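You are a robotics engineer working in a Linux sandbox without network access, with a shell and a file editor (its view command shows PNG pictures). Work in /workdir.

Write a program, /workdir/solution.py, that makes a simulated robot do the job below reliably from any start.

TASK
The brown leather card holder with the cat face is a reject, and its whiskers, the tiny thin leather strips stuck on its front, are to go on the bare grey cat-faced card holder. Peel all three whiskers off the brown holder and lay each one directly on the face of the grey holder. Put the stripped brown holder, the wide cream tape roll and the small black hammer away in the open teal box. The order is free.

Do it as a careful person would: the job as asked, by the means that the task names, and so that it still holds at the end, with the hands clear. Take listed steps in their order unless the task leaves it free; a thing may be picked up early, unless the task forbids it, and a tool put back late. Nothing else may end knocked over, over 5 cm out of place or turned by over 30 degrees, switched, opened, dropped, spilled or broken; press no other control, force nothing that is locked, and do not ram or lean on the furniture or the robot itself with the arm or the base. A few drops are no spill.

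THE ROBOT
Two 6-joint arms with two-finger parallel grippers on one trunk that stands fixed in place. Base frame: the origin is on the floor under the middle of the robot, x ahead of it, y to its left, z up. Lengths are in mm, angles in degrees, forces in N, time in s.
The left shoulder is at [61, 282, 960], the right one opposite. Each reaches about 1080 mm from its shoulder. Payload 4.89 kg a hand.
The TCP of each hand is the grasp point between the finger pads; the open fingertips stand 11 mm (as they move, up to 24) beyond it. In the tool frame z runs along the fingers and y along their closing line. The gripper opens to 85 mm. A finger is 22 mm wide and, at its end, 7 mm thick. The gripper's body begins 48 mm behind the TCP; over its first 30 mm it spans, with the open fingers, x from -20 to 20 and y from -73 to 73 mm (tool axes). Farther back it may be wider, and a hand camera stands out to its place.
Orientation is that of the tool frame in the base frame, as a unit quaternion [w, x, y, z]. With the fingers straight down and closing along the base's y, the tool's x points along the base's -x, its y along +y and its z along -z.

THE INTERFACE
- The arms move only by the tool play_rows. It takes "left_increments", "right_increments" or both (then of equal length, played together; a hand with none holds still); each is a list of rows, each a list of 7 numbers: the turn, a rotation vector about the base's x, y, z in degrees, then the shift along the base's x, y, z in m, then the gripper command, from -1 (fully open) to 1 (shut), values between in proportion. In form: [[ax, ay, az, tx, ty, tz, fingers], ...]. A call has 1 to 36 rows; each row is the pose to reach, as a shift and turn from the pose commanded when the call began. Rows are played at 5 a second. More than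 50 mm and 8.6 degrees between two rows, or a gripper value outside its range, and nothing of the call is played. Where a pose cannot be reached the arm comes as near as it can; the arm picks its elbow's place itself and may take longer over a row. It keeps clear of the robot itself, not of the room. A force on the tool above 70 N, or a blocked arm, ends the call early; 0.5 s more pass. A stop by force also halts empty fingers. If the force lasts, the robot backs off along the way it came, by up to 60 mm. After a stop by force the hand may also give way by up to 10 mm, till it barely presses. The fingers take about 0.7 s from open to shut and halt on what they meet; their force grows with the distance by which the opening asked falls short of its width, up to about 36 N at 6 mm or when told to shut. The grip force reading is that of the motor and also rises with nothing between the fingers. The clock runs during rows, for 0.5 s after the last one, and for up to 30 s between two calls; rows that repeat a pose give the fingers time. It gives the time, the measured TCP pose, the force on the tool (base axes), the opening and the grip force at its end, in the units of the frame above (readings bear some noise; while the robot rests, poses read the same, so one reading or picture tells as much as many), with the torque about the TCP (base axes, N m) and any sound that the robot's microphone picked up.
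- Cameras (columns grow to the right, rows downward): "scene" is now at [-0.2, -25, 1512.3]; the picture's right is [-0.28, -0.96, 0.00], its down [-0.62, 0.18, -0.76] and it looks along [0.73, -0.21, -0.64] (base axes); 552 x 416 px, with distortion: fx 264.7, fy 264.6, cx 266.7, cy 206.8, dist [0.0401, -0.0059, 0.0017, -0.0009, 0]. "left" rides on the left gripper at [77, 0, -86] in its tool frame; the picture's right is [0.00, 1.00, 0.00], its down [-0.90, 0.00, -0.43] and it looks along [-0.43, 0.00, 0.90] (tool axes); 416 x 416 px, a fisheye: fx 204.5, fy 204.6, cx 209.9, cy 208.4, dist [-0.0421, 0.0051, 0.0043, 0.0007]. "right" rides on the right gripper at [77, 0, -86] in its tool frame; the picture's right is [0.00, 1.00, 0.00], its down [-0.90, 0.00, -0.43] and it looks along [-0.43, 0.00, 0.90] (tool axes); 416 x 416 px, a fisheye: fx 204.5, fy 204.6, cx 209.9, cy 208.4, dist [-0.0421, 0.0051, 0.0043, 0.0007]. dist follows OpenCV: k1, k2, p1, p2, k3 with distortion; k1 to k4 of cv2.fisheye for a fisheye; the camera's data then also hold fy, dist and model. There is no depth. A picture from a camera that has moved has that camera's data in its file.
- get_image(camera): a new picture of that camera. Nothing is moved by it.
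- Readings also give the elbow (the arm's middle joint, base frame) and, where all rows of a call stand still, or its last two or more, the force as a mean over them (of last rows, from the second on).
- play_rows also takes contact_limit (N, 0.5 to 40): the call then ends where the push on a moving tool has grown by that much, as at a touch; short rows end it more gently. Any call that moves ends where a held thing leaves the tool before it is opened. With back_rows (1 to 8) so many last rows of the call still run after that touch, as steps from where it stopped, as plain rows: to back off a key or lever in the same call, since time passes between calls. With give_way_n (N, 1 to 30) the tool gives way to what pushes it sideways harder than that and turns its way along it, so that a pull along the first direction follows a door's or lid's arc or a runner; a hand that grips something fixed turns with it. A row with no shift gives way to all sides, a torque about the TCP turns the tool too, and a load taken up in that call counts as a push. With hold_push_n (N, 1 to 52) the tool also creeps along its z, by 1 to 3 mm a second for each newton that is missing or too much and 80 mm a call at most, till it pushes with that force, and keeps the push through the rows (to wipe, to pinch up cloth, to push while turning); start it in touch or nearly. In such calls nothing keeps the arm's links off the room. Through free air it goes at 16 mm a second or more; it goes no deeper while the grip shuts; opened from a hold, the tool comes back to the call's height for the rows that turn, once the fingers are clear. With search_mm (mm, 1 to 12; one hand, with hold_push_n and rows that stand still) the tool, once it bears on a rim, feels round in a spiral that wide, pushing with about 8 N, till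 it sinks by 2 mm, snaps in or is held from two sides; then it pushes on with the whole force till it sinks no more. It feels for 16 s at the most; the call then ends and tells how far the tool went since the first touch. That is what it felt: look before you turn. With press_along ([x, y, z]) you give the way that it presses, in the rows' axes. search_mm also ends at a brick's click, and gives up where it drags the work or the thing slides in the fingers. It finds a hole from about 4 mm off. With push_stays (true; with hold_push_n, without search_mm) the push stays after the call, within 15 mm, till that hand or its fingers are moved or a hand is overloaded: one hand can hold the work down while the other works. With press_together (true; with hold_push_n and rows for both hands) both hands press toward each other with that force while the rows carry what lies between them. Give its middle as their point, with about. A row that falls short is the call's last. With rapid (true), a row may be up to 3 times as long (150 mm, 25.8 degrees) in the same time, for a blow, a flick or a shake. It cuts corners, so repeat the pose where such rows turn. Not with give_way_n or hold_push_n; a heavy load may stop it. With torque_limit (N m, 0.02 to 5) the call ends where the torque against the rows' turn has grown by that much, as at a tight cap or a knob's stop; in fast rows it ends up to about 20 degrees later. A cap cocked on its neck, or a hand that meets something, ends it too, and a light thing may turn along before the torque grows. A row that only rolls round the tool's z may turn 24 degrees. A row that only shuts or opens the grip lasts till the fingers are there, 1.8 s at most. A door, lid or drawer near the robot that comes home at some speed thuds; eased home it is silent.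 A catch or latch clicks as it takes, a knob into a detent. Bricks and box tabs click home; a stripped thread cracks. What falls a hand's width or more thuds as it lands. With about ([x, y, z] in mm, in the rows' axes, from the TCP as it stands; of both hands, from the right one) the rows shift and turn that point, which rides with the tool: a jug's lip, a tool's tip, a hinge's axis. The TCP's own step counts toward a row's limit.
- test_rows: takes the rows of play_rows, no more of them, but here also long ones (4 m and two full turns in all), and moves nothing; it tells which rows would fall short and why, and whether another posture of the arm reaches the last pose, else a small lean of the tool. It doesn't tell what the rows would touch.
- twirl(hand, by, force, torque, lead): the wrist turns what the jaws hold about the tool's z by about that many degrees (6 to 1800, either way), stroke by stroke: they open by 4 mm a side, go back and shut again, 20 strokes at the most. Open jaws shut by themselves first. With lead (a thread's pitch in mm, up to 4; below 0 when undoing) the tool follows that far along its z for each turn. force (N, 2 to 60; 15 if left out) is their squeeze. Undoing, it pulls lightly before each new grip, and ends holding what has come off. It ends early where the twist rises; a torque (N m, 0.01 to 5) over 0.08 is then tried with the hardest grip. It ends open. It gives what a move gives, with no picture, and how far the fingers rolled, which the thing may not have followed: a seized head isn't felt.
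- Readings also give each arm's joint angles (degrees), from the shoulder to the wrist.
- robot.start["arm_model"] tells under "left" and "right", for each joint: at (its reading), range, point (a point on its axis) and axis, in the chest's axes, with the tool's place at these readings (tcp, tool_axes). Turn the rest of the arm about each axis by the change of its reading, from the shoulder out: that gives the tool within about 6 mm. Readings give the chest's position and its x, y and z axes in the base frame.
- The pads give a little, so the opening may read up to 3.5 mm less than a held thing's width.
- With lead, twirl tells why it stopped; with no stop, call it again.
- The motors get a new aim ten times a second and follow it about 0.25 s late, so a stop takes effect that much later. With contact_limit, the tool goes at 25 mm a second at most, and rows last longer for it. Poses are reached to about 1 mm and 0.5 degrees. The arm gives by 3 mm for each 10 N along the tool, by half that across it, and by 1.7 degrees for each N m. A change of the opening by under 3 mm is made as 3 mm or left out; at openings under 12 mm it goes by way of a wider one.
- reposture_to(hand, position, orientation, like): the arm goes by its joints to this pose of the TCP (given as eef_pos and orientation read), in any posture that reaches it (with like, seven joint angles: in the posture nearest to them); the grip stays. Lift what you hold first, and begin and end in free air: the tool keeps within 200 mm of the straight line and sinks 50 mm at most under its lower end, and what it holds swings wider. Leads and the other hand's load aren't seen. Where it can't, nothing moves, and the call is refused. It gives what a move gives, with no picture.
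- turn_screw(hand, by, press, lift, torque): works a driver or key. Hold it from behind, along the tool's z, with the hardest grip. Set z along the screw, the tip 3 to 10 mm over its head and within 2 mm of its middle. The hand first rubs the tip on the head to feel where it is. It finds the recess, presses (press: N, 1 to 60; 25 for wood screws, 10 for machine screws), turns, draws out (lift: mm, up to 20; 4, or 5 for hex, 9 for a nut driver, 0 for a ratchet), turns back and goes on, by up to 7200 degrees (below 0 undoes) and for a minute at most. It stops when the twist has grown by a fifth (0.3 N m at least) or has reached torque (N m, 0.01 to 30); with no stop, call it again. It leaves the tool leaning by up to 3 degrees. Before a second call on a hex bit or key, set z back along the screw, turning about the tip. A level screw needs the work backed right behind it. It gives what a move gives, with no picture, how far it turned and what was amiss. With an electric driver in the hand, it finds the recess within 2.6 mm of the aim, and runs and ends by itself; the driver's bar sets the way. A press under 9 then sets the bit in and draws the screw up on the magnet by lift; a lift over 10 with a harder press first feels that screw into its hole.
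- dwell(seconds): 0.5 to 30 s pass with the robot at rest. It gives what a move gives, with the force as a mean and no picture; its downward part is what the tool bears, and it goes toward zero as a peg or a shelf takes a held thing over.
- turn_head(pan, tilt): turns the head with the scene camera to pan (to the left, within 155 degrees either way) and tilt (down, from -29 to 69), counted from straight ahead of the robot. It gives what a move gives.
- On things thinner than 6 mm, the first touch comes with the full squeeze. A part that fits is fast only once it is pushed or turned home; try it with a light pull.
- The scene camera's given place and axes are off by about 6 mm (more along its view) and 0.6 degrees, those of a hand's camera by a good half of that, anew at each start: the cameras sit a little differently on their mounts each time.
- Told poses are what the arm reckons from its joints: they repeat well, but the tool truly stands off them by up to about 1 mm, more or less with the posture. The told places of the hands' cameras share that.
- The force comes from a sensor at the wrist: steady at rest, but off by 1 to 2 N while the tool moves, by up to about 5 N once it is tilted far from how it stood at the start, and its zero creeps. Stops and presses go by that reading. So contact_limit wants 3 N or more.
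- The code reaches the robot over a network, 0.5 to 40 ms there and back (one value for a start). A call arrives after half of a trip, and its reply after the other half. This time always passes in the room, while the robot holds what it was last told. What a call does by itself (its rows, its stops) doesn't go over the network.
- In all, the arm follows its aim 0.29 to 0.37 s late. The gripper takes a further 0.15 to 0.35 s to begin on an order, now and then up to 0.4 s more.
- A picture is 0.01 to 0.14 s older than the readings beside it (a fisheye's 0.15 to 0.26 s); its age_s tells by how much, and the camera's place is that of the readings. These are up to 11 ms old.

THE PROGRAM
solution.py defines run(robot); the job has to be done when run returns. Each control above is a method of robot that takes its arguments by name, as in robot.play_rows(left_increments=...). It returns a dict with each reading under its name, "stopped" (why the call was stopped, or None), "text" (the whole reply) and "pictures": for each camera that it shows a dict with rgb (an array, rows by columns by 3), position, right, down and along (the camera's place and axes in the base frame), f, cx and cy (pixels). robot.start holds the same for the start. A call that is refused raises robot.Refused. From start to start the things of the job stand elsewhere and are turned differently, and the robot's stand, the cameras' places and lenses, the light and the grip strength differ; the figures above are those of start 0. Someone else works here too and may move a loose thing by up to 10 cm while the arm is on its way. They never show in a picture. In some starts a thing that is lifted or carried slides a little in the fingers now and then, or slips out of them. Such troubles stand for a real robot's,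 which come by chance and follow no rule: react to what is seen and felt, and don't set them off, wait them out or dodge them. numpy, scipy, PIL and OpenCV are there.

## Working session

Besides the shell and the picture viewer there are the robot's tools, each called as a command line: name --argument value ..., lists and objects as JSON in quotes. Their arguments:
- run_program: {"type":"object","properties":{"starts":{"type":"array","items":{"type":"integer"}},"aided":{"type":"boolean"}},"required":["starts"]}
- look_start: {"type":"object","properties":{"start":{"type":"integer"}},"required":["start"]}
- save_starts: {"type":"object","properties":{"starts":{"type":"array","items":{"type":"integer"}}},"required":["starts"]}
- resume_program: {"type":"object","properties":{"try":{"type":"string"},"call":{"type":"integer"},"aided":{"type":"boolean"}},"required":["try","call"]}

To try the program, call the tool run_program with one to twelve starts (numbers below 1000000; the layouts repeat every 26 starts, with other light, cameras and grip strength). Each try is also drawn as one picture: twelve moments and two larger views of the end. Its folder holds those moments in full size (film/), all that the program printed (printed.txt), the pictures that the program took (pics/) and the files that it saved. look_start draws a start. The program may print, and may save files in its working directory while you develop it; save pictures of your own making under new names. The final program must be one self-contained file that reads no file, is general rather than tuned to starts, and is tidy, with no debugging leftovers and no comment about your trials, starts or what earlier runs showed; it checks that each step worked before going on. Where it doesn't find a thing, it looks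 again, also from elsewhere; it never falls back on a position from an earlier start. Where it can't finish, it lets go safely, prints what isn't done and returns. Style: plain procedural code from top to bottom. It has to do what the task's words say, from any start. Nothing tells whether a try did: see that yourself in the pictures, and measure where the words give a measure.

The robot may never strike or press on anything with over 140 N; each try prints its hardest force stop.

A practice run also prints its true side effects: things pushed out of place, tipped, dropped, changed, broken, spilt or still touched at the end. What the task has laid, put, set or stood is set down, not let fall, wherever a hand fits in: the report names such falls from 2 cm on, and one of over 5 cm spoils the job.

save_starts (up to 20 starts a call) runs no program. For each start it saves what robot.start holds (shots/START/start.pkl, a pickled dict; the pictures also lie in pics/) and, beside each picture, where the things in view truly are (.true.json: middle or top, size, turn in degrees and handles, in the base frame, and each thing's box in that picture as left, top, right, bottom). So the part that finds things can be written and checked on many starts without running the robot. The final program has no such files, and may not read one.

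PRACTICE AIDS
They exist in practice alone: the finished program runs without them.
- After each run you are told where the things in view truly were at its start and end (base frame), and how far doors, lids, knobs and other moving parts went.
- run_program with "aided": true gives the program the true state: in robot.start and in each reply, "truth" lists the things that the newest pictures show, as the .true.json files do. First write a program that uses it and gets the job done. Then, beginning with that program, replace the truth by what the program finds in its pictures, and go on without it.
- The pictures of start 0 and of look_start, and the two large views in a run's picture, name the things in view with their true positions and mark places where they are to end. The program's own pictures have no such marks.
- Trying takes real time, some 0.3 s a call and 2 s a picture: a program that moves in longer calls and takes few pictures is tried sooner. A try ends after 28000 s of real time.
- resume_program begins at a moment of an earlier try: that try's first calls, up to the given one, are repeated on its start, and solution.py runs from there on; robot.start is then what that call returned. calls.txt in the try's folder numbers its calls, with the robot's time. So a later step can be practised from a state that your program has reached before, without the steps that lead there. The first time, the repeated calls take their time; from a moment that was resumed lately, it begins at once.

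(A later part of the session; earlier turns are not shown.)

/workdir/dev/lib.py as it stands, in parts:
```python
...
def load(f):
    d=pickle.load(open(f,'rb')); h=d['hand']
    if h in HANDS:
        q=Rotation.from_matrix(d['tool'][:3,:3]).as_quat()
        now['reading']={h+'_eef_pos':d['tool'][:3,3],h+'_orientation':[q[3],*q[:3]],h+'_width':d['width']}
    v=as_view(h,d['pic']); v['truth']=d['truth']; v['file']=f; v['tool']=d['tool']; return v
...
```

run_program --starts '[38,39,40,41,43,44]'

```text
start 38: the program ran to its end; ended at 315 s after 148 calls; force stops 0; side effects: none; picture: runs/029_start38/film.png
truly, at the start (base frame, mm): cat card holder middle [685.0, 22.0, 753.0], turned -59.0 degrees; brown cat holder middle [574.0, 150.0, 753.0], turned -45.0 degrees; double-sided tape roll middle [738.0, 178.0, 762.0], turned -45.0 degrees; small hammer middle [835.0, -199.0, 758.0], turned -75.0 degrees; leather offcut middle [463.0, 274.0, 752.0], turned -45.0 degrees; leather offcut middle [447.0, 272.0, 752.0], turned -45.0 degrees; leather offcut middle [451.0, 256.0, 752.0], turned -45.0 degrees; leather offcut middle [428.0, 258.0, 750.0], turned -45.0 degrees; leather offcut middle [422.0, 315.0, 751.0], turned -45.0 degrees; leather offcut middle [410.0, 280.0, 751.0], turned -45.0 degrees; tape liner scrap middle [390.0, 296.0, 752.0], turned -45.0 degrees; thread wisp middle [389.0, 287.0, 750.0], turned -45.0 degrees; leather sliver middle [414.0, 223.0, 750.0], turned -45.0 degrees; leather offcut middle [388.0, 307.0, 751.0], turned -45.0 degrees; tape liner scrap middle [384.0, 275.0, 752.0], turned -45.0 degrees; leather sliver middle [383.0, 282.0, 751.0], turned -45.0 degrees
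truly, at the end (base frame, mm): cat card holder middle [685.0, 22.0, 753.0], turned -59.0 degrees; brown cat holder middle [839.0, 65.0, 757.0], turned -45.0 degrees; double-sided tape roll middle [826.0, 59.0, 771.0], turned -73.0 degrees; small hammer middle [854.0, 55.0, 817.0], turned 2.0 degrees; folded leather liner sheet middle [649.0, 413.0, 759.0], its own corners [[411.0, 439.0, 758.0], [413.0, 436.0, 757.0], [628.0, 651.0, 757.0], [626.0, 654.0, 759.0]], 52% lying open; folded faux leather middle [662.0, 408.0, 758.0], its own corners [[529.0, 328.0, 761.0], [411.0, 434.0, 754.0], [628.0, 651.0, 755.0], [626.0, 654.0, 761.0]], 59% lying open; faux leather sheet middle [659.0, 413.0, 753.0], its own corners [[427.0, 444.0, 753.0], [687.0, 171.0, 753.0], [893.0, 387.0, 753.0], [631.0, 648.0, 753.0]], 100% lying open; faux leather sheet middle [660.0, 411.0, 751.0], its own corners [[427.0, 444.0, 751.0], [686.0, 167.0, 751.0], [895.0, 385.0, 751.0], [631.0, 648.0, 751.0]], 100% lying open
truly, parts that move: table drawer slides from 0 (shut) to 280 (open) mm: 0 at the start, 0 to 0 on the way, 0 at the end
end 315 s

start 39: the program ran to its end; ended at 314 s after 151 calls; force stops 0; side effects: gift box was pushed out of place; picture: runs/029_start39/film.png
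truly, at the start (base frame, mm): cat card holder middle [685.0, 22.0, 753.0], turned -59.0 degrees; brown cat holder middle [574.0, 150.0, 753.0], turned -45.0 degrees; double-sided tape roll middle [738.0, 178.0, 762.0], turned -45.0 degrees; small hammer middle [876.0, -165.0, 758.0], turned 19.0 degrees; folded leather liner sheet middle [649.0, 413.0, 759.0], its own corners [[411.0, 439.0, 758.0], [413.0, 436.0, 757.0], [628.0, 651.0, 757.0], [626.0, 654.0, 759.0]], 52% lying open; folded faux leather middle [662.0, 408.0, 758.0], its own corners [[529.0, 328.0, 761.0], [411.0, 434.0, 754.0], [628.0, 651.0, 755.0], [626.0, 654.0, 761.0]], 59% lying open; faux leather sheet middle [659.0, 413.0, 753.0], its own corners [[427.0, 444.0, 753.0], [687.0, 171.0, 753.0], [893.0, 387.0, 753.0], [631.0, 648.0, 753.0]], 100% lying open; faux leather sheet middle [660.0, 411.0, 751.0], its own corners [[427.0, 444.0, 751.0], [686.0, 167.0, 751.0], [895.0, 385.0, 751.0], [631.0, 648.0, 751.0]], 100% lying open; leather offcut middle [466.0, 284.0, 751.0], turned -45.0 degrees; leather offcut middle [463.0, 274.0, 752.0], turned -45.0 degrees; leather offcut middle [451.0, 256.0, 752.0], turned -45.0 degrees; leather offcut middle [447.0, 272.0, 752.0], turned -45.0 degrees; leather offcut middle [422.0, 315.0, 751.0], turned -45.0 degrees; leather offcut middle [428.0, 258.0, 750.0], turned -45.0 degrees; leather offcut middle [410.0, 280.0, 751.0], turned -45.0 degrees; tape liner scrap middle [403.0, 284.0, 752.0], turned -44.0 degrees
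truly, at the end (base frame, mm): crooked brown whisker middle [687.0, -8.0, 756.0], turned -29.0 degrees; cat card holder middle [685.0, 22.0, 753.0], turned -59.0 degrees; brown whisker middle [672.0, 46.0, 756.0], turned -57.0 degrees; brown whisker middle [654.0, 35.0, 756.0], turned 121.0 degrees; brown cat holder middle [812.0, 105.0, 757.0], turned -54.0 degrees; double-sided tape roll middle [797.0, 98.0, 768.0], turned -80.0 degrees; small hammer middle [836.0, 2.0, 758.0], turned 52.0 degrees; folded leather liner sheet middle [649.0, 413.0, 758.0], its own corners [[411.0, 439.0, 758.0], [413.0, 436.0, 757.0], [628.0, 651.0, 757.0], [626.0, 654.0, 759.0]], 52% lying open; folded faux leather middle [662.0, 408.0, 758.0], its own corners [[529.0, 328.0, 761.0], [411.0, 434.0, 754.0], [628.0, 651.0, 755.0], [626.0, 654.0, 761.0]], 59% lying open; faux leather sheet middle [659.0, 413.0, 753.0], its own corners [[427.0, 444.0, 753.0], [687.0, 171.0, 753.0], [893.0, 387.0, 753.0], [631.0, 648.0, 753.0]], 100% lying open; faux leather sheet middle [660.0, 411.0, 751.0], its own corners [[427.0, 444.0, 751.0], [686.0, 167.0, 751.0], [895.0, 385.0, 751.0], [631.0, 648.0, 751.0]], 100% lying open
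truly, parts that move: table drawer slides from 0 (shut) to 280 (open) mm: 0 at the start, 0 to 0 on the way, 0 at the end
Trying again: stopped in row 6 (right hand): the held thing left the tool; the commanded pose is now the measured one
end 314 s

start 40: the program ran to its end; ended at 294 s after 137 calls; force stops 0; side effects: none; picture: runs/029_start40/film.png
truly, at the start (base frame, mm): cat card holder middle [614.0, -119.0, 753.0], turned -59.0 degrees; brown cat holder middle [503.0, 8.0, 753.0], turned -45.0 degrees; double-sided tape roll middle [667.0, 37.0, 762.0], turned -45.0 degrees; small hammer middle [804.0, -304.0, 758.0], turned -129.0 degrees; folded faux leather middle [591.0, 267.0, 758.0], its own corners [[459.0, 187.0, 761.0], [341.0, 293.0, 754.0], [558.0, 510.0, 755.0], [555.0, 513.0, 761.0]], 59% lying open; folded leather liner sheet middle [578.0, 272.0, 759.0], its own corners [[340.0, 298.0, 758.0], [342.0, 294.0, 757.0], [558.0, 510.0, 757.0], [555.0, 513.0, 759.0]], 52% lying open; faux leather sheet middle [589.0, 271.0, 753.0], its own corners [[356.0, 302.0, 753.0], [616.0, 30.0, 753.0], [822.0, 245.0, 753.0], [561.0, 507.0, 753.0]], 100% lying open; faux leather sheet middle [589.0, 270.0, 751.0], its own corners [[357.0, 303.0, 751.0], [616.0, 26.0, 751.0], [824.0, 244.0, 751.0], [561.0, 507.0, 751.0]], 100% lying open; leather offcut middle [395.0, 143.0, 751.0], turned -45.0 degrees; leather offcut middle [392.0, 132.0, 752.0], turned -45.0 degrees; leather offcut middle [376.0, 130.0, 752.0], turned -45.0 degrees; leather offcut middle [381.0, 114.0, 752.0], turned -45.0 degrees
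truly, at the end (base frame, mm): cat card holder middle [614.0, -119.0, 753.0], turned -59.0 degrees; brown cat holder middle [767.0, -77.0, 757.0], turned -44.0 degrees; double-sided tape roll middle [754.0, -85.0, 769.0], turned -71.0 degrees; small hammer middle [759.0, -83.0, 807.0], turned 180.0 degrees
truly, parts that move: table drawer slides from 0 (shut) to 280 (open) mm: 0 at the start, 0 to 0 on the way, 0 at the end
Trying again: stopped in row 8 (right hand): the held thing left the tool; the commanded pose is now the measured one
Trying again: stopped in row 7 (right hand): the held thing left the tool; the commanded pose is now the measured one
end 294 s

start 41: the program ran to its end; ended at 720 s after 333 calls; force stops 0; side effects: none; picture: runs/029_start41/film.png
truly, at the start (base frame, mm): cat card holder middle [720.0, -84.0, 753.0], turned -59.0 degrees; brown cat holder middle [609.0, 43.0, 753.0], turned -45.0 degrees; double-sided tape roll middle [773.0, 72.0, 762.0], turned -45.0 degrees; small hammer middle [891.0, -304.0, 758.0], turned -86.0 degrees; leather offcut middle [498.0, 167.0, 752.0], turned -45.0 degrees; leather offcut middle [483.0, 166.0, 752.0], turned -45.0 degrees; leather offcut middle [487.0, 150.0, 752.0], turned -45.0 degrees; leather offcut middle [457.0, 209.0, 751.0], turned -45.0 degrees; leather offcut middle [445.0, 174.0, 751.0], turned -45.0 degrees; leather offcut middle [463.0, 152.0, 750.0], turned -45.0 degrees; tape liner scrap middle [425.0, 190.0, 752.0], turned -45.0 degrees; leather offcut middle [424.0, 200.0, 751.0], turned -45.0 degrees; thread wisp middle [424.0, 181.0, 750.0], turned -45.0 degrees; folded leather liner sheet middle [684.0, 307.0, 759.0], its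 own corners [[446.0, 333.0, 758.0], [448.0, 330.0, 757.0], [664.0, 545.0, 757.0], [661.0, 548.0, 759.0]], 52% lying open; folded faux leather middle [697.0, 302.0, 758.0], its own corners [[565.0, 222.0, 761.0], [447.0, 328.0, 754.0], [664.0, 545.0, 755.0], [661.0, 548.0, 761.0]], 59% lying open; faux leather sheet middle [695.0, 307.0, 753.0], its own corners [[462.0, 338.0, 753.0], [722.0, 65.0, 753.0], [928.0, 281.0, 753.0], [667.0, 542.0, 753.0]], 100% lying open
truly, at the end (base frame, mm): cat card holder middle [727.0, -119.0, 753.0], turned -53.0 degrees; brown cat holder middle [881.0, -80.0, 776.0], turned 57.0 degrees; double-sided tape roll middle [860.0, -76.0, 763.0], turned -8.0 degrees; small hammer middle [903.0, -68.0, 819.0], turned 14.0 degrees
truly, parts that move: table drawer slides from 0 (shut) to 280 (open) mm: 0 at the start, 0 to 0 on the way, 0 at the end; rivet press lever turns from 0 (shut) to 55 (open) degrees: -0 at the start, -0 to -0 on the way, -0 at the end; burnishing wheel turns from 0 (shut) to 360 (open) degrees: -0 at the start, -0 to -0 on the way, -0 at the end; rivet press ram slides from 0 (shut) to 26 (open) mm: -0 at the start, -0 to -0 on the way, -0 at the end; hot stamp switch turns from -12 (shut) to 12 (open) degrees: -12 at the start, -12 to -12 on the way, -12 at the end; hot stamp lever turns from 0 (shut) to 55 (open) degrees: -0 at the start, -0 to -0 on the way, -0 at the end
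Trying again: stopped in row 7 (right hand): the held thing left the tool; the commanded pose is now the measured one
Trying again: stopped in row 11 (right hand): the held thing left the tool; the commanded pose is now the measured one
Trying again: the brown holder was moved
Trying again: the brown holder is not between the fingers
Trying again: the brown holder is not between the fingers
Trying again: the brown holder is not between the fingers
Trying again: stopped in row 7 (right hand): the held thing left the tool; the commanded pose is now the measured one
Trying again: a whisker is nowhere to be seen
Trying again: the hand can't get to a whisker
Trying again: a whisker is nowhere to be seen
Not done: keeping the whiskers on the grey holder (not all three whiskers lie on the grey holder)
end 720 s

start 43: the program ran to its end; ended at 316 s after 150 calls; force stops 0; side effects: none; picture: runs/029_start43/film.png
truly, at the start (base frame, mm): cat card holder middle [650.0, 57.0, 753.0], turned -59.0 degrees; brown cat holder middle [538.0, 185.0, 753.0], turned -45.0 degrees; double-sided tape roll middle [703.0, 214.0, 762.0], turned -45.0 degrees; small hammer middle [818.0, -136.0, 758.0], turned -5.0 degrees; folded faux leather middle [626.0, 444.0, 758.0], its own corners [[494.0, 364.0, 761.0], [376.0, 470.0, 754.0], [593.0, 687.0, 755.0], [590.0, 689.0, 761.0]], 59% lying open; folded leather liner sheet middle [614.0, 449.0, 759.0], its own corners [[375.0, 475.0, 758.0], [377.0, 471.0, 757.0], [593.0, 687.0, 757.0], [591.0, 689.0, 759.0]], 52% lying open; faux leather sheet middle [624.0, 448.0, 753.0], its own corners [[391.0, 479.0, 753.0], [651.0, 207.0, 753.0], [858.0, 422.0, 753.0], [596.0, 684.0, 753.0]], 100% lying open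; faux leather sheet middle [625.0, 447.0, 751.0], its own corners [[392.0, 480.0, 751.0], [651.0, 203.0, 751.0], [859.0, 420.0, 751.0], [596.0, 684.0, 751.0]], 100% lying open; gift box middle [803.0, 95.0, 798.0], turned -45.0 degrees
truly, at the end (base frame, mm): crooked brown whisker middle [651.0, 27.0, 756.0], turned -30.0 degrees; cat card holder middle [650.0, 57.0, 753.0], turned -59.0 degrees; brown whisker middle [635.0, 80.0, 756.0], turned -58.0 degrees; brown whisker middle [618.0, 71.0, 756.0], turned 122.0 degrees; brown cat holder middle [810.0, 97.0, 757.0], turned -45.0 degrees; gift box top [808.0, 89.0, 754.0], turned -45.0 degrees; double-sided tape roll middle [793.0, 89.0, 770.0], turned -71.0 degrees; small hammer middle [821.0, 87.0, 817.0], turned 2.0 degrees; folded leather liner sheet middle [614.0, 449.0, 758.0], its own corners [[375.0, 475.0, 758.0], [377.0, 471.0, 757.0], [593.0, 687.0, 757.0], [591.0, 689.0, 759.0]], 52% lying open; folded faux leather middle [626.0, 444.0, 758.0], its own corners [[494.0, 364.0, 761.0], [376.0, 470.0, 754.0], [593.0, 687.0, 755.0], [590.0, 689.0, 761.0]], 59% lying open; faux leather sheet middle [624.0, 448.0, 753.0], its own corners [[391.0, 479.0, 753.0], [651.0, 207.0, 753.0], [858.0, 422.0, 753.0], [596.0, 684.0, 753.0]], 100% lying open; faux leather sheet middle [625.0, 447.0, 751.0], its own corners [[392.0, 480.0, 751.0], [651.0, 203.0, 751.0], [859.0, 420.0, 751.0], [596.0, 684.0, 751.0]], 100% lying open; leather offcut middle [386.0, 351.0, 751.0], turned -45.0 degrees
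truly, parts that move: table drawer slides from 0 (shut) to 280 (open) mm: 0 at the start, 0 to 0 on the way, 0 at the end
end 316 s

start 44: the program ran to its end; ended at 312 s after 149 calls; force stops 0; side effects: none; picture: runs/029_start44/film.png
truly, at the start (base frame, mm): cat card holder middle [685.0, 22.0, 753.0], turned -59.0 degrees; brown cat holder middle [574.0, 150.0, 753.0], turned -45.0 degrees; double-sided tape roll middle [738.0, 178.0, 762.0], turned -45.0 degrees; small hammer middle [891.0, -159.0, 758.0], turned -77.0 degrees; folded leather liner sheet middle [649.0, 413.0, 759.0], its own corners [[411.0, 439.0, 758.0], [413.0, 436.0, 757.0], [628.0, 651.0, 757.0], [626.0, 654.0, 759.0]], 52% lying open; folded faux leather middle [662.0, 408.0, 758.0], its own corners [[529.0, 328.0, 761.0], [411.0, 434.0, 754.0], [628.0, 651.0, 755.0], [626.0, 654.0, 761.0]], 59% lying open; faux leather sheet middle [659.0, 413.0, 753.0], its own corners [[427.0, 444.0, 753.0], [687.0, 171.0, 753.0], [893.0, 387.0, 753.0], [631.0, 648.0, 753.0]], 100% lying open; faux leather sheet middle [660.0, 411.0, 751.0], its own corners [[427.0, 444.0, 751.0], [686.0, 167.0, 751.0], [895.0, 385.0, 751.0], [631.0, 648.0, 751.0]], 100% lying open; leather offcut middle [463.0, 274.0, 752.0], turned -45.0 degrees; leather offcut middle [447.0, 272.0, 752.0], turned -45.0 degrees; leather offcut middle [451.0, 256.0, 752.0], turned -45.0 degrees; leather offcut middle [422.0, 315.0, 751.0], turned -45.0 degrees; leather offcut middle [428.0, 258.0, 750.0], turned -45.0 degrees; leather offcut middle [410.0, 280.0, 751.0], turned -45.0 degrees; leather offcut middle [388.0, 307.0, 751.0], turned -45.0 degrees; tape liner scrap middle [390.0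, 296.0, 752.0], turned -45.0 degrees
truly, at the end (base frame, mm): crooked brown whisker middle [687.0, -9.0, 756.0], turned -29.0 degrees; cat card holder middle [686.0, 21.0, 753.0], turned -59.0 degrees; brown whisker middle [678.0, 42.0, 756.0], turned -59.0 degrees; brown whisker middle [659.0, 34.0, 756.0], turned 130.0 degrees; brown cat holder middle [842.0, 66.0, 757.0], turned -46.0 degrees; gift box top [841.0, 58.0, 754.0], turned -45.0 degrees; double-sided tape roll middle [820.0, 55.0, 769.0], turned -75.0 degrees; small hammer middle [856.0, 55.0, 817.0], turned 2.0 degrees; folded leather liner sheet middle [649.0, 413.0, 758.0], its own corners [[411.0, 439.0, 758.0], [413.0, 436.0, 757.0], [628.0, 651.0, 757.0], [626.0, 654.0, 759.0]], 52% lying open; folded faux leather middle [662.0, 408.0, 758.0], its own corners [[529.0, 328.0, 761.0], [411.0, 434.0, 754.0], [628.0, 651.0, 755.0], [626.0, 654.0, 761.0]], 59% lying open; faux leather sheet middle [659.0, 413.0, 753.0], its own corners [[427.0, 444.0, 753.0], [687.0, 171.0, 753.0], [893.0, 387.0, 753.0], [631.0, 648.0, 753.0]], 100% lying open; faux leather sheet middle [660.0, 411.0, 751.0], its own corners [[427.0, 444.0, 751.0], [686.0, 167.0, 751.0], [895.0, 385.0, 751.0], [631.0, 648.0, 751.0]], 100% lying open
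truly, parts that move: table drawer slides from 0 (shut) to 280 (open) mm: 0 at the start, 0 to 0 on the way, 0 at the end
end 312 s
```

```bash
cd /workdir && cat dev/show.py && grep -n "hammer" runs/029_start39/log.txt | head -5; tail -45 runs/029_start39/log.txt | cut -c1-260
```

```text
import sys,re
f=sys.argv[1]; a=float(sys.argv[2]) if len(sys.argv)>2 else 0; b=float(sys.argv[3]) if len(sys.argv)>3 else 1e9
keep=sys.argv[4] if len(sys.argv)>4 else ''
for l in open(f'/workdir/runs/{f}/log.txt'):
    try: t=float(l[:6])
    except: print(l.rstrip()); continue
    if not a<=t<=b: continue
    l=l.rstrip()
    if 'LOOK' in l:
        h,tr=l.split(' [',1)
        tr=eval('['+tr); l=h.replace('-look_at','').replace('move_whiskers-','')+' '+' '.join('%s(%d %d %d y%d%s)'%(n[:2]+n[6:7],*c,y or 0,' t%d'%tl if tl else '') for n,c,y,tl in tr if re.search(keep,n) and keep)
    elif ' play ' in l:
        if 'travel' in l and 'stopped' not in l and 'T' not in keep: continue
        l=re.sub(r'play (r|l)\w+ \S*?(\w+/\w+) ',r'\1 \2 ',l).replace("{'contact_limit': 3.0}",'CL').replace(', ',' ').replace('stopped in row','STOP').replace('(right hand): ','').replace('(left hand): ','')
    print(l[:230])
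194: 251.8   spot hammer (880.0 -172.7 750.0 y18) 0.98
195: 251.8   spot hammer (876.8 -165.5 750.0 y19) 0.98
196: 251.8   spot hammer (873.8 -163.1 750.0 y19) 0.88
197: 251.8   spot hammer (938.3 552.3 750.0 y-135) 0.64
198: 251.8   spot hammer (848.6 348.3 750.0 y-134) 0.68
 251.8   spot hammer (880.0 -172.7 750.0 y18) 0.98
 251.8   spot hammer (876.8 -165.5 750.0 y19) 0.98
 251.8   spot hammer (873.8 -163.1 750.0 y19) 0.88
 251.8   spot hammer (938.3 552.3 750.0 y-135) 0.64
 251.8   spot hammer (848.6 348.3 750.0 y-134) 0.68
 251.8   spot hammer (1046.2 256.9 750.0 y-132) 0.51
 251.8   spot hammer (874.7 -162.3 750.0 y20) 0.83
 258.4 play left put_away/locate/follow/look_at/travel 9  [848.5, -60.3, 974.6] goal [848.7, -60.8, 974.0] tilt 30 F [0.3, -0.5, -0.6] T [0.02, 0.03, 0.02] w 85.2  
 258.4 LOOK 39_put_away-locate-follow-look_at []
 258.4   spot hammer (874.9 -163.3 750.0 y19) 0.94
 264.4 play left put_away/take/use/park/travel 17  [529.7, 500.4, 1150.0] goal [530.0, 500.0, 1150.0] tilt 0 F [0.2, -0.7, 0.2] T [0.09, 0.05, -0.01] w 85.2  
 269.1 play right put_away/take/locate/follow/look_at/travel 20  [828.6, 48.3, 968.2] goal [829.0, 48.4, 968.7] tilt 10 F [0.7, 0.3, -0.9] T [-0.04, 0.07, 0.0] w 85.2  
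 269.1 LOOK 40_put_away-take-locate-follow-look_at []
 269.1   spot box (840.5 58.7 750.0 y45) 0.84
 271.7 play right put_away/take/locate/follow/look_at/travel 8  [882.6, -133.3, 924.1] goal [882.9, -133.2, 924.0] tilt 0 F [0.4, 0.6, 0.0] T [-0.07, 0.07, -0.02] w 85.2  
 271.7 LOOK 41_put_away-take-locate-follow-look_at []
 271.7   spot hammer (876.2 -164.3 750.0 y19) 0.97
 277.4 play right put_away/take/travel 19  [893.8, -150.0, 921.0] goal [894.2, -149.7, 921.6] tilt 9 F [1.2, 0.4, 0.3] T [-0.05, 0.19, 0.01] w 28.3  
 281.8 play right put_away/take/travel 19  [901.8, -161.1, 838.7] goal [901.9, -161.0, 839.5] tilt 16 F [0.9, 0.9, 0.7] T [-0.15, 0.14, 0.04] w 28.3  
 281.8 LOOK 42_put_away-take []
 281.8   spot hammer (877.2 -163.2 750.0 y18) 0.73
 281.8   still hammer (876.2 -164.3 750.0 y19) (877.1 -163.0 750.0 y18) 0.73 True
 284.9 play right put_away/take/touch 10 {'contact_limit': 6.0} [902.8, -160.1, 791.3] goal [902.8, -159.9, 791.5] tilt 16 F [0.9, 1.2, -0.1] T [-0.16, 0.15, 0.03] w 28.3  
 286.9 play right put_away/take/touch 7 {'contact_limit': 3.0} [902.9, -160.2, 779.4] goal [902.8, -159.9, 779.5] tilt 16 F [0.8, 0.4, 0.5] T [-0.07, 0.14, 0.03] w 28.3  
 289.4 play right put_away/take/set_fingers 6  [902.9, -160.3, 779.4] goal [902.8, -159.9, 779.5] tilt 16 F [0.4, 0.5, 0.8] T [-0.14, 0.17, 0.01] w 14.8  
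 293.7 play right put_away/lower_into_box/bring 18  [845.4, 77.8, 961.7] goal [845.7, 77.7, 961.8] tilt 51 F [-0.2, 2.3, -3.7] T [0.07, 0.1, 0.06] w 14.8  
 293.7 LOOK 43_way-lower_into_box-stayed_put-stayed_put []
 293.7   glance box 0.00 0.00 d7.3 False
 295.3 play right put_away/lower_into_box/look_past/travel 7  [865.8, -62.2, 961.9] goal [865.7, -62.3, 961.8] tilt 51 F [-0.4, 3.2, -0.9] T [-0.17, 0.06, 0.04] w 0.0 stopped in row 6 (right hand): the held thing left the tool; 
 295.3 TROUBLE stopped in row 6 (right hand): the held thing left the tool; the commanded pose is now the measured one
 297.2 play right put_away/recover/recover/set_fingers 6  [865.9, -62.1, 961.9] goal [865.8, -62.2, 961.9] tilt 51 F [0.0, 4.0, -0.9] T [-0.23, 0.09, 0.11] w 0.0  
 299.7 play right put_away/recover/recover/release/set_fingers 6  [865.9, -62.1, 961.9] goal [865.8, -62.2, 961.9] tilt 51 F [-0.2, 4.0, -1.1] T [-0.21, 0.08, 0.1] w 10.8  
 300.6 play right put_away/recover/recover 1  [865.9, -62.1, 961.9] goal [865.8, -62.2, 961.9] tilt 51 F [-0.2, 3.9, -1.0] T [-0.22, 0.08, 0.09] w 10.8  
 303.3 play right put_away/follow/look_at/travel 10  [885.2, -192.7, 924.3] goal [885.2, -193.1, 924.0] tilt 0 F [0.3, 0.6, -0.4] T [-0.07, 0.06, -0.02] w 85.2  
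 303.3 LOOK 44_put_away-follow-look_at []
 303.3   spot hammer (950.8 -28.9 750.0 y-140) 0.48
 303.3   spot hammer (836.8 1.5 750.0 y52) 0.87
 306.3 play right put_away/follow/look_at/travel 8  [837.1, -29.6, 924.2] goal [836.8, -29.7, 924.0] tilt 0 F [0.7, -0.9, -0.3] T [0.12, 0.09, 0.0] w 85.2  
 306.3 LOOK 45_put_away-follow-look_at []
 306.3   spot hammer (836.4 2.1 750.0 y52) 0.98
 309.2 play right move_whiskers/whiskers_on_grey/locate/follow/look_at/travel 10  [684.9, -28.4, 814.5] goal [684.9, -28.8, 814.0] tilt 0 F [1.5, -0.2, 0.0] T [0.03, 0.2, 0.02] w 85.2  
 309.2 LOOK 46_s-whiskers_on_grey-locate-follow-look_at []
 309.2   spot grey holder (685.2 21.7 750.0 y-59) 0.95
 309.2   strips ['(-29.1 -20.4 4.5 y179)', '(-26.4 1.6 4.5 y-179)', '(27.3 -13.0 4.5 y-151)']
 314.3 play right park/travel 17  [529.4, -500.0, 1150.3] goal [530.0, -500.0, 1150.0] tilt 0 F [1.1, -0.2, -0.7] T [0.02, 0.18, -0.01] w 85.2  
```

View /workdir/runs/029_start39/film.png

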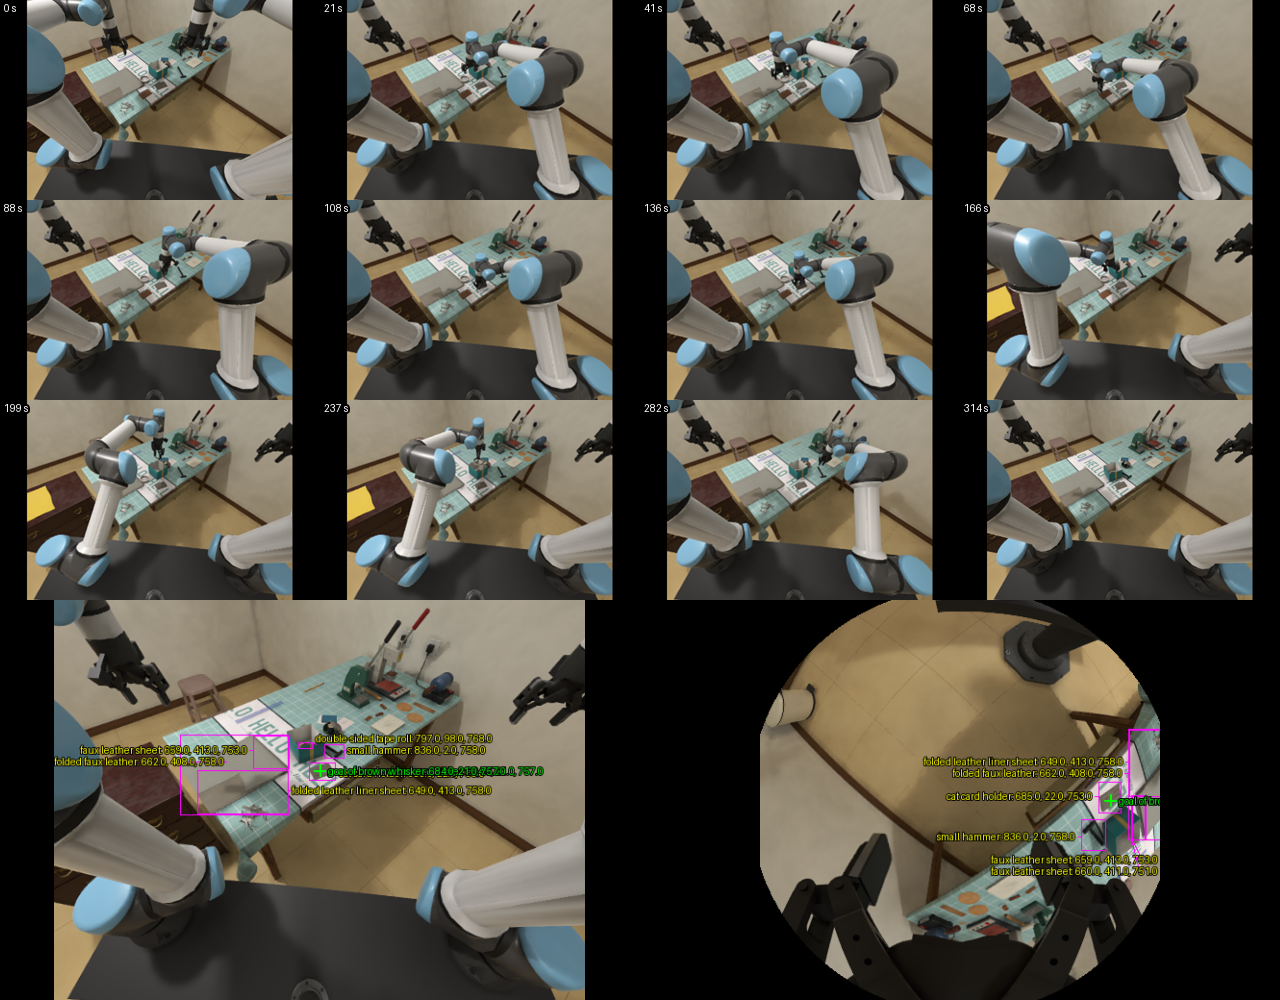

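```bash
cd /workdir && cat dev/lib.py && python3 - <<'E'
import sys; sys.path.insert(0,'dev')
import pickle,glob,cv2,numpy as np
ims=[]
for n in (40,42,43,44):
    f=glob.glob(f'runs/029_start39/{n}_*.pkl')[0]; d=pickle.load(open(f,'rb'))
    ims.append(cv2.resize(np.asarray(d['pic']['rgb'])[...,::-1],(624,624)))
cv2.imwrite('v.png',np.vstack([np.hstack(ims[:2]),np.hstack(ims[2:])]))
E
tail -22 runs/029_start39/calls.txt | cut -c1-200
```

```text
import glob,pickle,time,json,os,sys
for f in sorted(glob.glob('/workdir/dev/p[1234]*.py')): exec(open(f).read())
now['mount']={}; now['stripped']=False
NAMES={'brown':'brown cat holder','grey':'cat card holder','tape':'double-sided tape roll','hammer':'small hammer','box':'gift box'}
def load(f):
    d=pickle.load(open(f,'rb')); h=d['hand']
    if h in HANDS:
        q=Rotation.from_matrix(d['tool'][:3,:3]).as_quat()
        now['reading']={h+'_eef_pos':d['tool'][:3,3],h+'_orientation':[q[3],*q[:3]],h+'_width':d['width']}
    v=as_view(h,d['pic']); v['truth']=d['truth']; v['file']=f; v['tool']=d['tool']; return v
def truth(v,k):
    for t in v['truth'] or []:
        if t['name']==NAMES[k]: return on_bench(*t.get('centre',t.get('top'))[:2],t['yaw'])
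def bgr(im,gain=1): return np.ascontiguousarray(np.clip(im*gain,0,255).astype(np.uint8)[...,::-1])
def tile(ims,cols,out='v.png',sc=1):
    ims=[cv2.resize(i if i.ndim==3 else cv2.cvtColor(i,cv2.COLOR_GRAY2BGR),None,fx=sc,fy=sc,interpolation=cv2.INTER_CUBIC) for i in ims]
    H=max(i.shape[0] for i in ims);W=max(i.shape[1] for i in ims)
    ims=[cv2.copyMakeBorder(i,0,H-i.shape[0],0,W-i.shape[1],0) for i in ims]
    while len(ims)%cols: ims.append(ims[0]*0)
    cv2.imwrite(out,cv2.vconcat([cv2.hconcat(ims[i:i+cols]) for i in range(0,len(ims),cols)]))
np.set_printoptions(precision=2,suppress=True,linewidth=160)
def start_views(s):
    d=pickle.load(open(f'/workdir/shots/{s}/start.pkl','rb')); now['reading']=d
    T={}
    for c in ['scene','left','right']:
        for t in json.load(open(f'/workdir/shots/{s}/pics/000_{c}.true.json'))['things']:
            for k,n in NAMES.items():
                if t['name']==n: T[k]=on_bench(*t.get('centre',t.get('top'))[:2],t['yaw'])
    return [as_view(c,d['pictures'][c]) for c in ('scene','left','right')],T
FULL={'brown':'brown holder','grey':'grey holder','tape':'tape roll','hammer':'hammer','box':'box'}
def err(p,T,name):
    sym=SHAPES[name][1]
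    return apart(p,T), 0 if sym==1 else (yaw_of(p)-yaw_of(T)+sym/2)%sym-sym/2
130 269.1 s get_image
131 271.7 s play_rows
132 271.7 s get_image
133 277.4 s play_rows
134 281.8 s play_rows
135 281.9 s get_image
136 284.9 s play_rows
137 286.9 s play_rows
138 289.4 s play_rows
139 293.7 s play_rows
140 293.8 s get_image
141 295.3 s play_rows
142 297.2 s play_rows
143 299.7 s play_rows
144 300.6 s play_rows
145 303.3 s play_rows
146 303.3 s get_image
147 306.3 s play_rows
148 306.4 s get_image
149 309.2 s play_rows
150 309.2 s get_image
151 314.3 s play_rows
```

View /workdir/v.png

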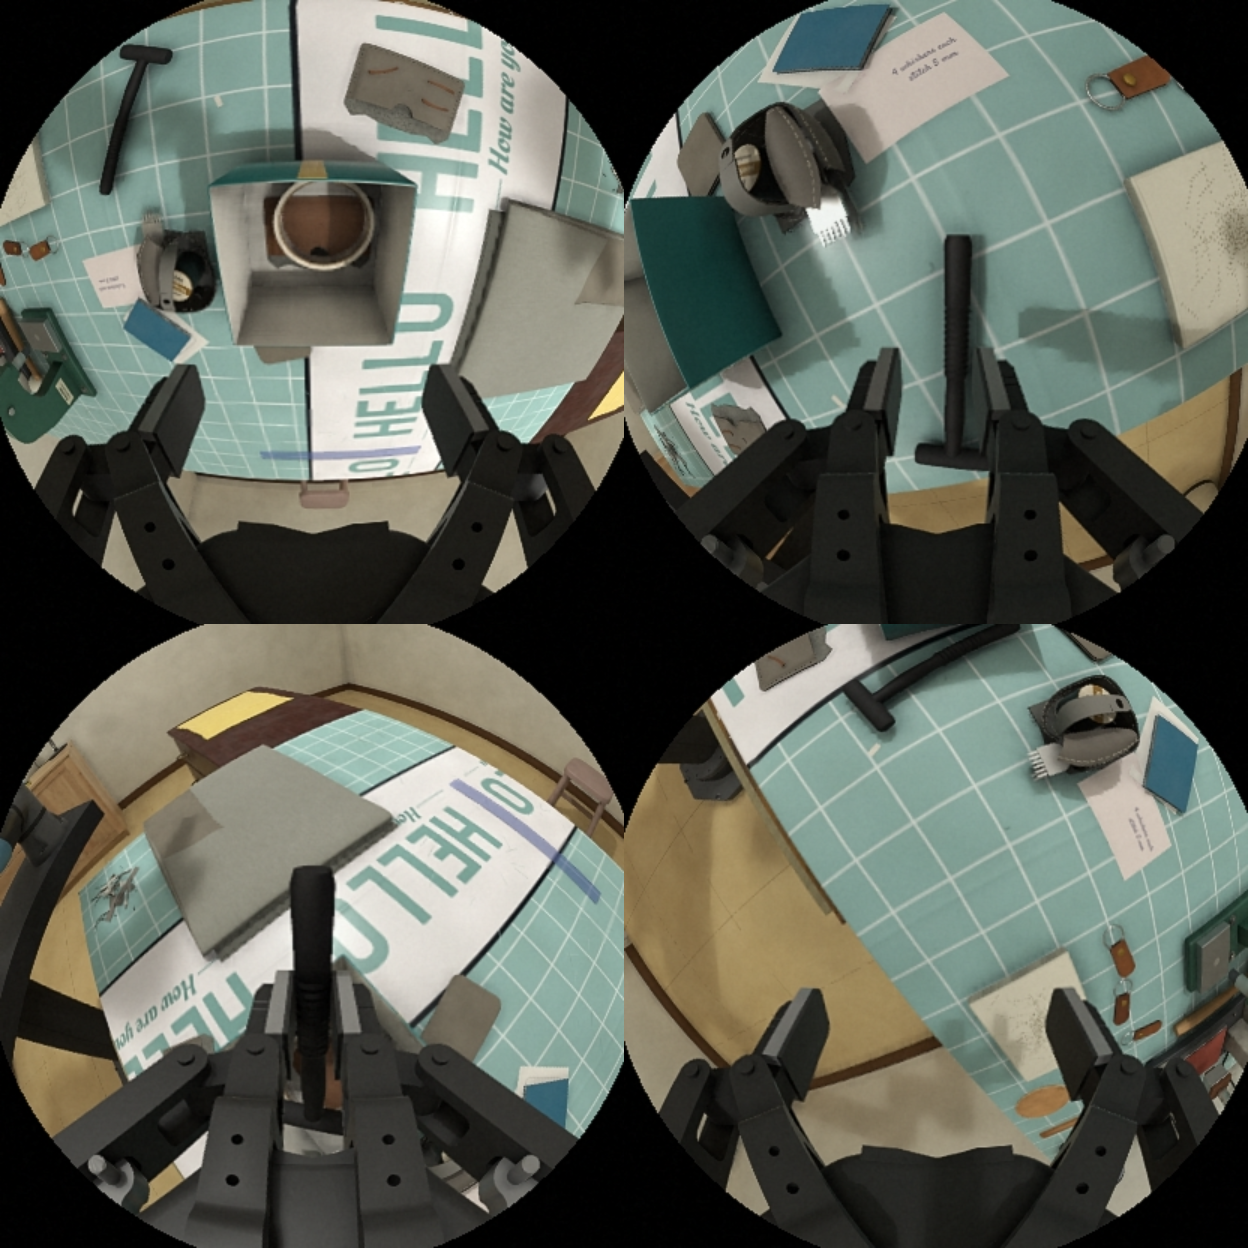

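```bash
cd /workdir && grep -n "TROUBLE\|strips\|still\|glance\|peel l" runs/029_start41/log.txt | cut -d: -f2- | cut -c1-190 | head -90
```

```text
  40.9   strips []
  48.0   still brown holder (609.2 43.2 750.0 y-45) (608.2 42.7 750.0 y-45) 0.84 True
  53.2   still brown holder (608.2 42.7 750.0 y-45) (609.7 43.7 750.0 y-46) 0.86 True
  58.4   still brown holder (609.7 43.7 750.0 y-46) (609.6 41.9 750.0 y-45) 0.88 True
  58.4   strips ['(27.2 -18.1 4.5 y50)', '(-26.2 -18.0 4.5 y-159)', '(-24.4 1.9 4.5 y158)']
  69.8   still brown holder (609.6 41.9 750.0 y-45) (609.1 42.8 750.0 y-45) 0.92 True
  78.4   peel lifted 0.50 stayed 0.93
  80.6   glance grey holder 0.92 0.47 d2.5 True
  91.2   strips ['(-28.2 -16.6 4.5 y58)']
  94.7   still brown holder (609.1 42.8 750.0 y-45) (609.9 43.0 750.0 y-44) 0.92 True
 103.3   peel lifted 0.48 stayed 0.90
 106.1   glance grey holder 0.92 0.72 d0.4 True
 116.7   strips ['(26.7 -8.1 4.5 y46)', '(-28.1 -16.4 4.5 y58)']
 122.4   still brown holder (609.9 43.0 750.0 y-44) (608.0 43.5 750.0 y-44) 0.91 True
 131.2   peel lifted 0.64 stayed 0.96
 133.8   glance grey holder 0.94 0.58 d2.5 True
 144.5   strips ['(-26.9 5.6 4.5 y180)', '(26.8 -7.1 4.5 y46)', '(-27.9 -15.3 4.5 y58)']
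 154.3   still brown holder (608.9 42.3 750.0 y-45) (608.6 42.9 750.0 y-45) 0.94 True
 165.3 TROUBLE stopped in row 7 (right hand): the held thing left the tool; the commanded pose is now the measured one
 176.8   still brown holder (618.7 37.5 750.0 y-46) (619.1 37.4 750.0 y-46) 0.95 True
 188.5 TROUBLE stopped in row 11 (right hand): the held thing left the tool; the commanded pose is now the measured one
 207.9   still brown holder (749.0 13.9 750.0 y135) (749.6 15.8 750.0 y-45) 0.55 False
 207.9 TROUBLE the brown holder was moved
 237.5   still brown holder (751.1 13.4 750.0 y-46) (749.3 16.1 750.0 y-45) 0.59 True
 247.4 TROUBLE the brown holder is not between the fingers
 316.6   still tape roll (756.4 66.1 750.0 y0) (756.1 65.0 750.0 y0) 0.76 True
 326.7   glance box 1.02 0.52 d1.3 True
 355.1   still brown holder (758.2 22.4 750.0 y-18) (759.0 22.4 750.0 y-18) 0.71 True
 363.6 TROUBLE the brown holder is not between the fingers
 377.9   still brown holder (756.4 -6.9 750.0 y-10) (756.6 -7.0 750.0 y-10) 0.72 True
 386.6 TROUBLE the brown holder is not between the fingers
 399.4   still brown holder (757.5 -33.6 750.0 y-4) (758.1 -33.5 750.0 y-4) 0.71 True
 410.2 TROUBLE stopped in row 7 (right hand): the held thing left the tool; the commanded pose is now the measured one
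 421.5   still brown holder (752.9 -35.2 750.0 y-4) (753.3 -35.7 750.0 y-4) 0.71 True
 437.6   glance box 0.36 0.20 d11.2 False
 439.2   still box (873.7 -47.4 750.0 y45) (891.0 -63.1 750.0 y59) 0.28 False
 441.0   glance box 0.97 0.53 d1.4 True
 474.0   still hammer (891.0 -304.5 750.0 y-86) (891.0 -304.3 750.0 y-86) 0.90 True
 486.3   glance box 0.85 0.65 d1.1 True
 502.6   strips ['(72.2 -66.5 4.5 y-175)', '(-18.0 -0.9 4.5 y-179)', '(-27.4 -16.1 4.5 y58)', '(73.3 -44.9 4.5 y99)', '(67.8 -11.2 4.5 y99)', '(61.6 8.6 4.5 y59)']
 506.7   strips ['(697.9 -108.1 0.0 y-172)', '(714.5 -105.3 0.0 y131)']
 512.9   strips ['(712.8 -106.8 0.0 y133)', '(701.0 -109.5 0.0 y171)']
 518.1   strips ['(699.1 -105.1 0.0 y-172)', '(715.2 -103.2 0.0 y128)', '(736.8 -204.6 0.0 y48)']
 523.2   strips ['(713.2 -104.5 0.0 y130)', '(863.9 -33.3 0.0 y55)']
 528.0   strips ['(701.0 -107.8 0.0 y-173)', '(718.2 -107.6 0.0 y128)', '(547.0 -77.9 0.0 y134)']
 534.2   strips ['(685.9 -212.2 0.0 y126)']
 538.9   strips []
 542.2   strips ['(868.6 -30.2 0.0 y-141)', '(1013.1 -158.1 0.0 y-151)', '(998.6 -128.4 0.0 y59)']
 549.4   strips ['(831.2 -54.1 0.0 y-140)', '(846.7 -70.2 0.0 y53)', '(865.0 -45.5 0.0 y-136)']
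 556.2   strips ['(989.6 -125.5 0.0 y81)', '(1012.2 -150.4 0.0 y-137)']
 559.5   strips ['(833.5 -46.5 0.0 y-138)', '(861.8 -40.2 0.0 y57)']
 567.1   strips ['(829.0 -55.8 0.0 y46)', '(895.2 -24.7 0.0 y150)']
 571.0   strips []
 575.1   strips ['(561.9 33.7 0.0 y46)', '(585.6 57.8 0.0 y46)', '(628.9 137.9 0.0 y131)']
 581.0   strips []
 585.1   strips []
 585.1 TROUBLE a whisker is nowhere to be seen
 590.2   strips ['(71.7 -66.5 4.5 y-175)', '(-19.0 -1.2 4.5 y-178)', '(-28.5 -16.9 4.5 y58)', '(74.9 -44.4 4.5 y99)', '(69.1 -10.5 4.5 y100)', '(55.0 -12.4 4.5 y90)']
 595.0   strips ['(696.6 -108.1 0.0 y-171)', '(714.5 -107.5 0.0 y128)', '(854.5 -99.0 0.0 y114)']
 600.5   strips ['(876.4 -60.7 0.0 y-160)', '(856.8 -117.4 0.0 y-158)', '(824.0 -61.6 0.0 y79)', '(892.3 -73.7 0.0 y-165)', '(866.1 -99.9 0.0 y95)', '(837.2 -87.3 0.0 y100)']
 604.7   strips ['(701.2 -109.6 0.0 y-173)', '(710.9 -107.1 0.0 y134)']
 609.8   strips ['(698.4 -105.6 0.0 y-172)', '(714.3 -103.7 0.0 y129)', '(615.9 -148.7 0.0 y130)']
 615.2   strips ['(879.2 -14.7 0.0 y58)', '(711.8 -105.2 0.0 y128)', '(824.6 -55.9 0.0 y69)', '(835.9 -86.3 0.0 y112)', '(738.5 -203.6 0.0 y48)', '(862.6 -101.0 0.0 y96)']
 622.2   strips ['(902.9 -35.6 0.0 y147)']
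 626.0   strips ['(868.9 -73.6 0.0 y-169)', '(857.1 -126.9 0.0 y-169)', '(865.6 -107.2 0.0 y96)', '(858.2 -52.2 0.0 y62)', '(836.6 -92.4 0.0 y96)']
 626.0 TROUBLE the hand can't get to a whisker
 631.2   strips ['(70.9 -66.6 4.5 y-175)', '(-18.5 -1.2 4.5 y-178)', '(-28.2 -16.7 4.5 y58)', '(75.4 -44.9 4.5 y99)', '(69.6 -11.1 4.5 y100)', '(55.3 -12.4 4.5 y90)']
 635.9   strips ['(697.7 -108.2 0.0 y-172)', '(714.4 -107.4 0.0 y128)', '(854.3 -97.9 0.0 y103)']
 641.5   strips ['(891.3 -74.2 0.0 y-164)', '(859.8 -116.8 0.0 y-156)', '(824.6 -59.3 0.0 y74)', '(866.5 -97.0 0.0 y92)', '(837.6 -87.6 0.0 y107)']
 645.5   strips ['(700.4 -109.7 0.0 y-172)', '(711.5 -107.8 0.0 y134)']
 650.6   strips ['(699.4 -105.4 0.0 y-172)', '(714.4 -103.5 0.0 y129)', '(616.9 -149.1 0.0 y134)']
 656.0   strips ['(711.7 -105.9 0.0 y129)', '(824.2 -56.3 0.0 y69)', '(835.7 -87.3 0.0 y113)', '(862.2 -100.6 0.0 y95)']
 661.4   strips ['(865.9 -61.9 0.0 y-161)', '(852.2 -117.4 0.0 y-157)', '(820.2 -64.8 0.0 y81)', '(859.6 -95.1 0.0 y93)']
 665.5   strips ['(698.5 -109.2 0.0 y-172)', '(716.1 -106.9 0.0 y130)']
 671.0   strips ['(689.5 -209.4 0.0 y132)']
 675.7   strips []
 680.5   strips ['(990.5 -122.4 0.0 y78)', '(1044.9 -38.0 0.0 y92)', '(1012.8 -142.9 0.0 y-143)']
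 686.9   strips ['(824.2 -63.8 0.0 y48)', '(967.8 18.5 0.0 y66)', '(990.9 -34.7 0.0 y151)']
 692.6   strips []
 696.8   strips ['(555.0 26.4 0.0 y47)', '(592.7 176.3 0.0 y136)']
 702.5   strips []
 706.6   strips []
 706.6 TROUBLE a whisker is nowhere to be seen
 711.7   strips ['(71.6 -66.5 4.5 y-175)', '(-18.6 -1.3 4.5 y-179)', '(-28.3 -16.9 4.5 y58)', '(75.1 -44.4 4.5 y99)', '(69.3 -10.5 4.5 y100)', '(55.3 -12.8 4.5 y90)']
```

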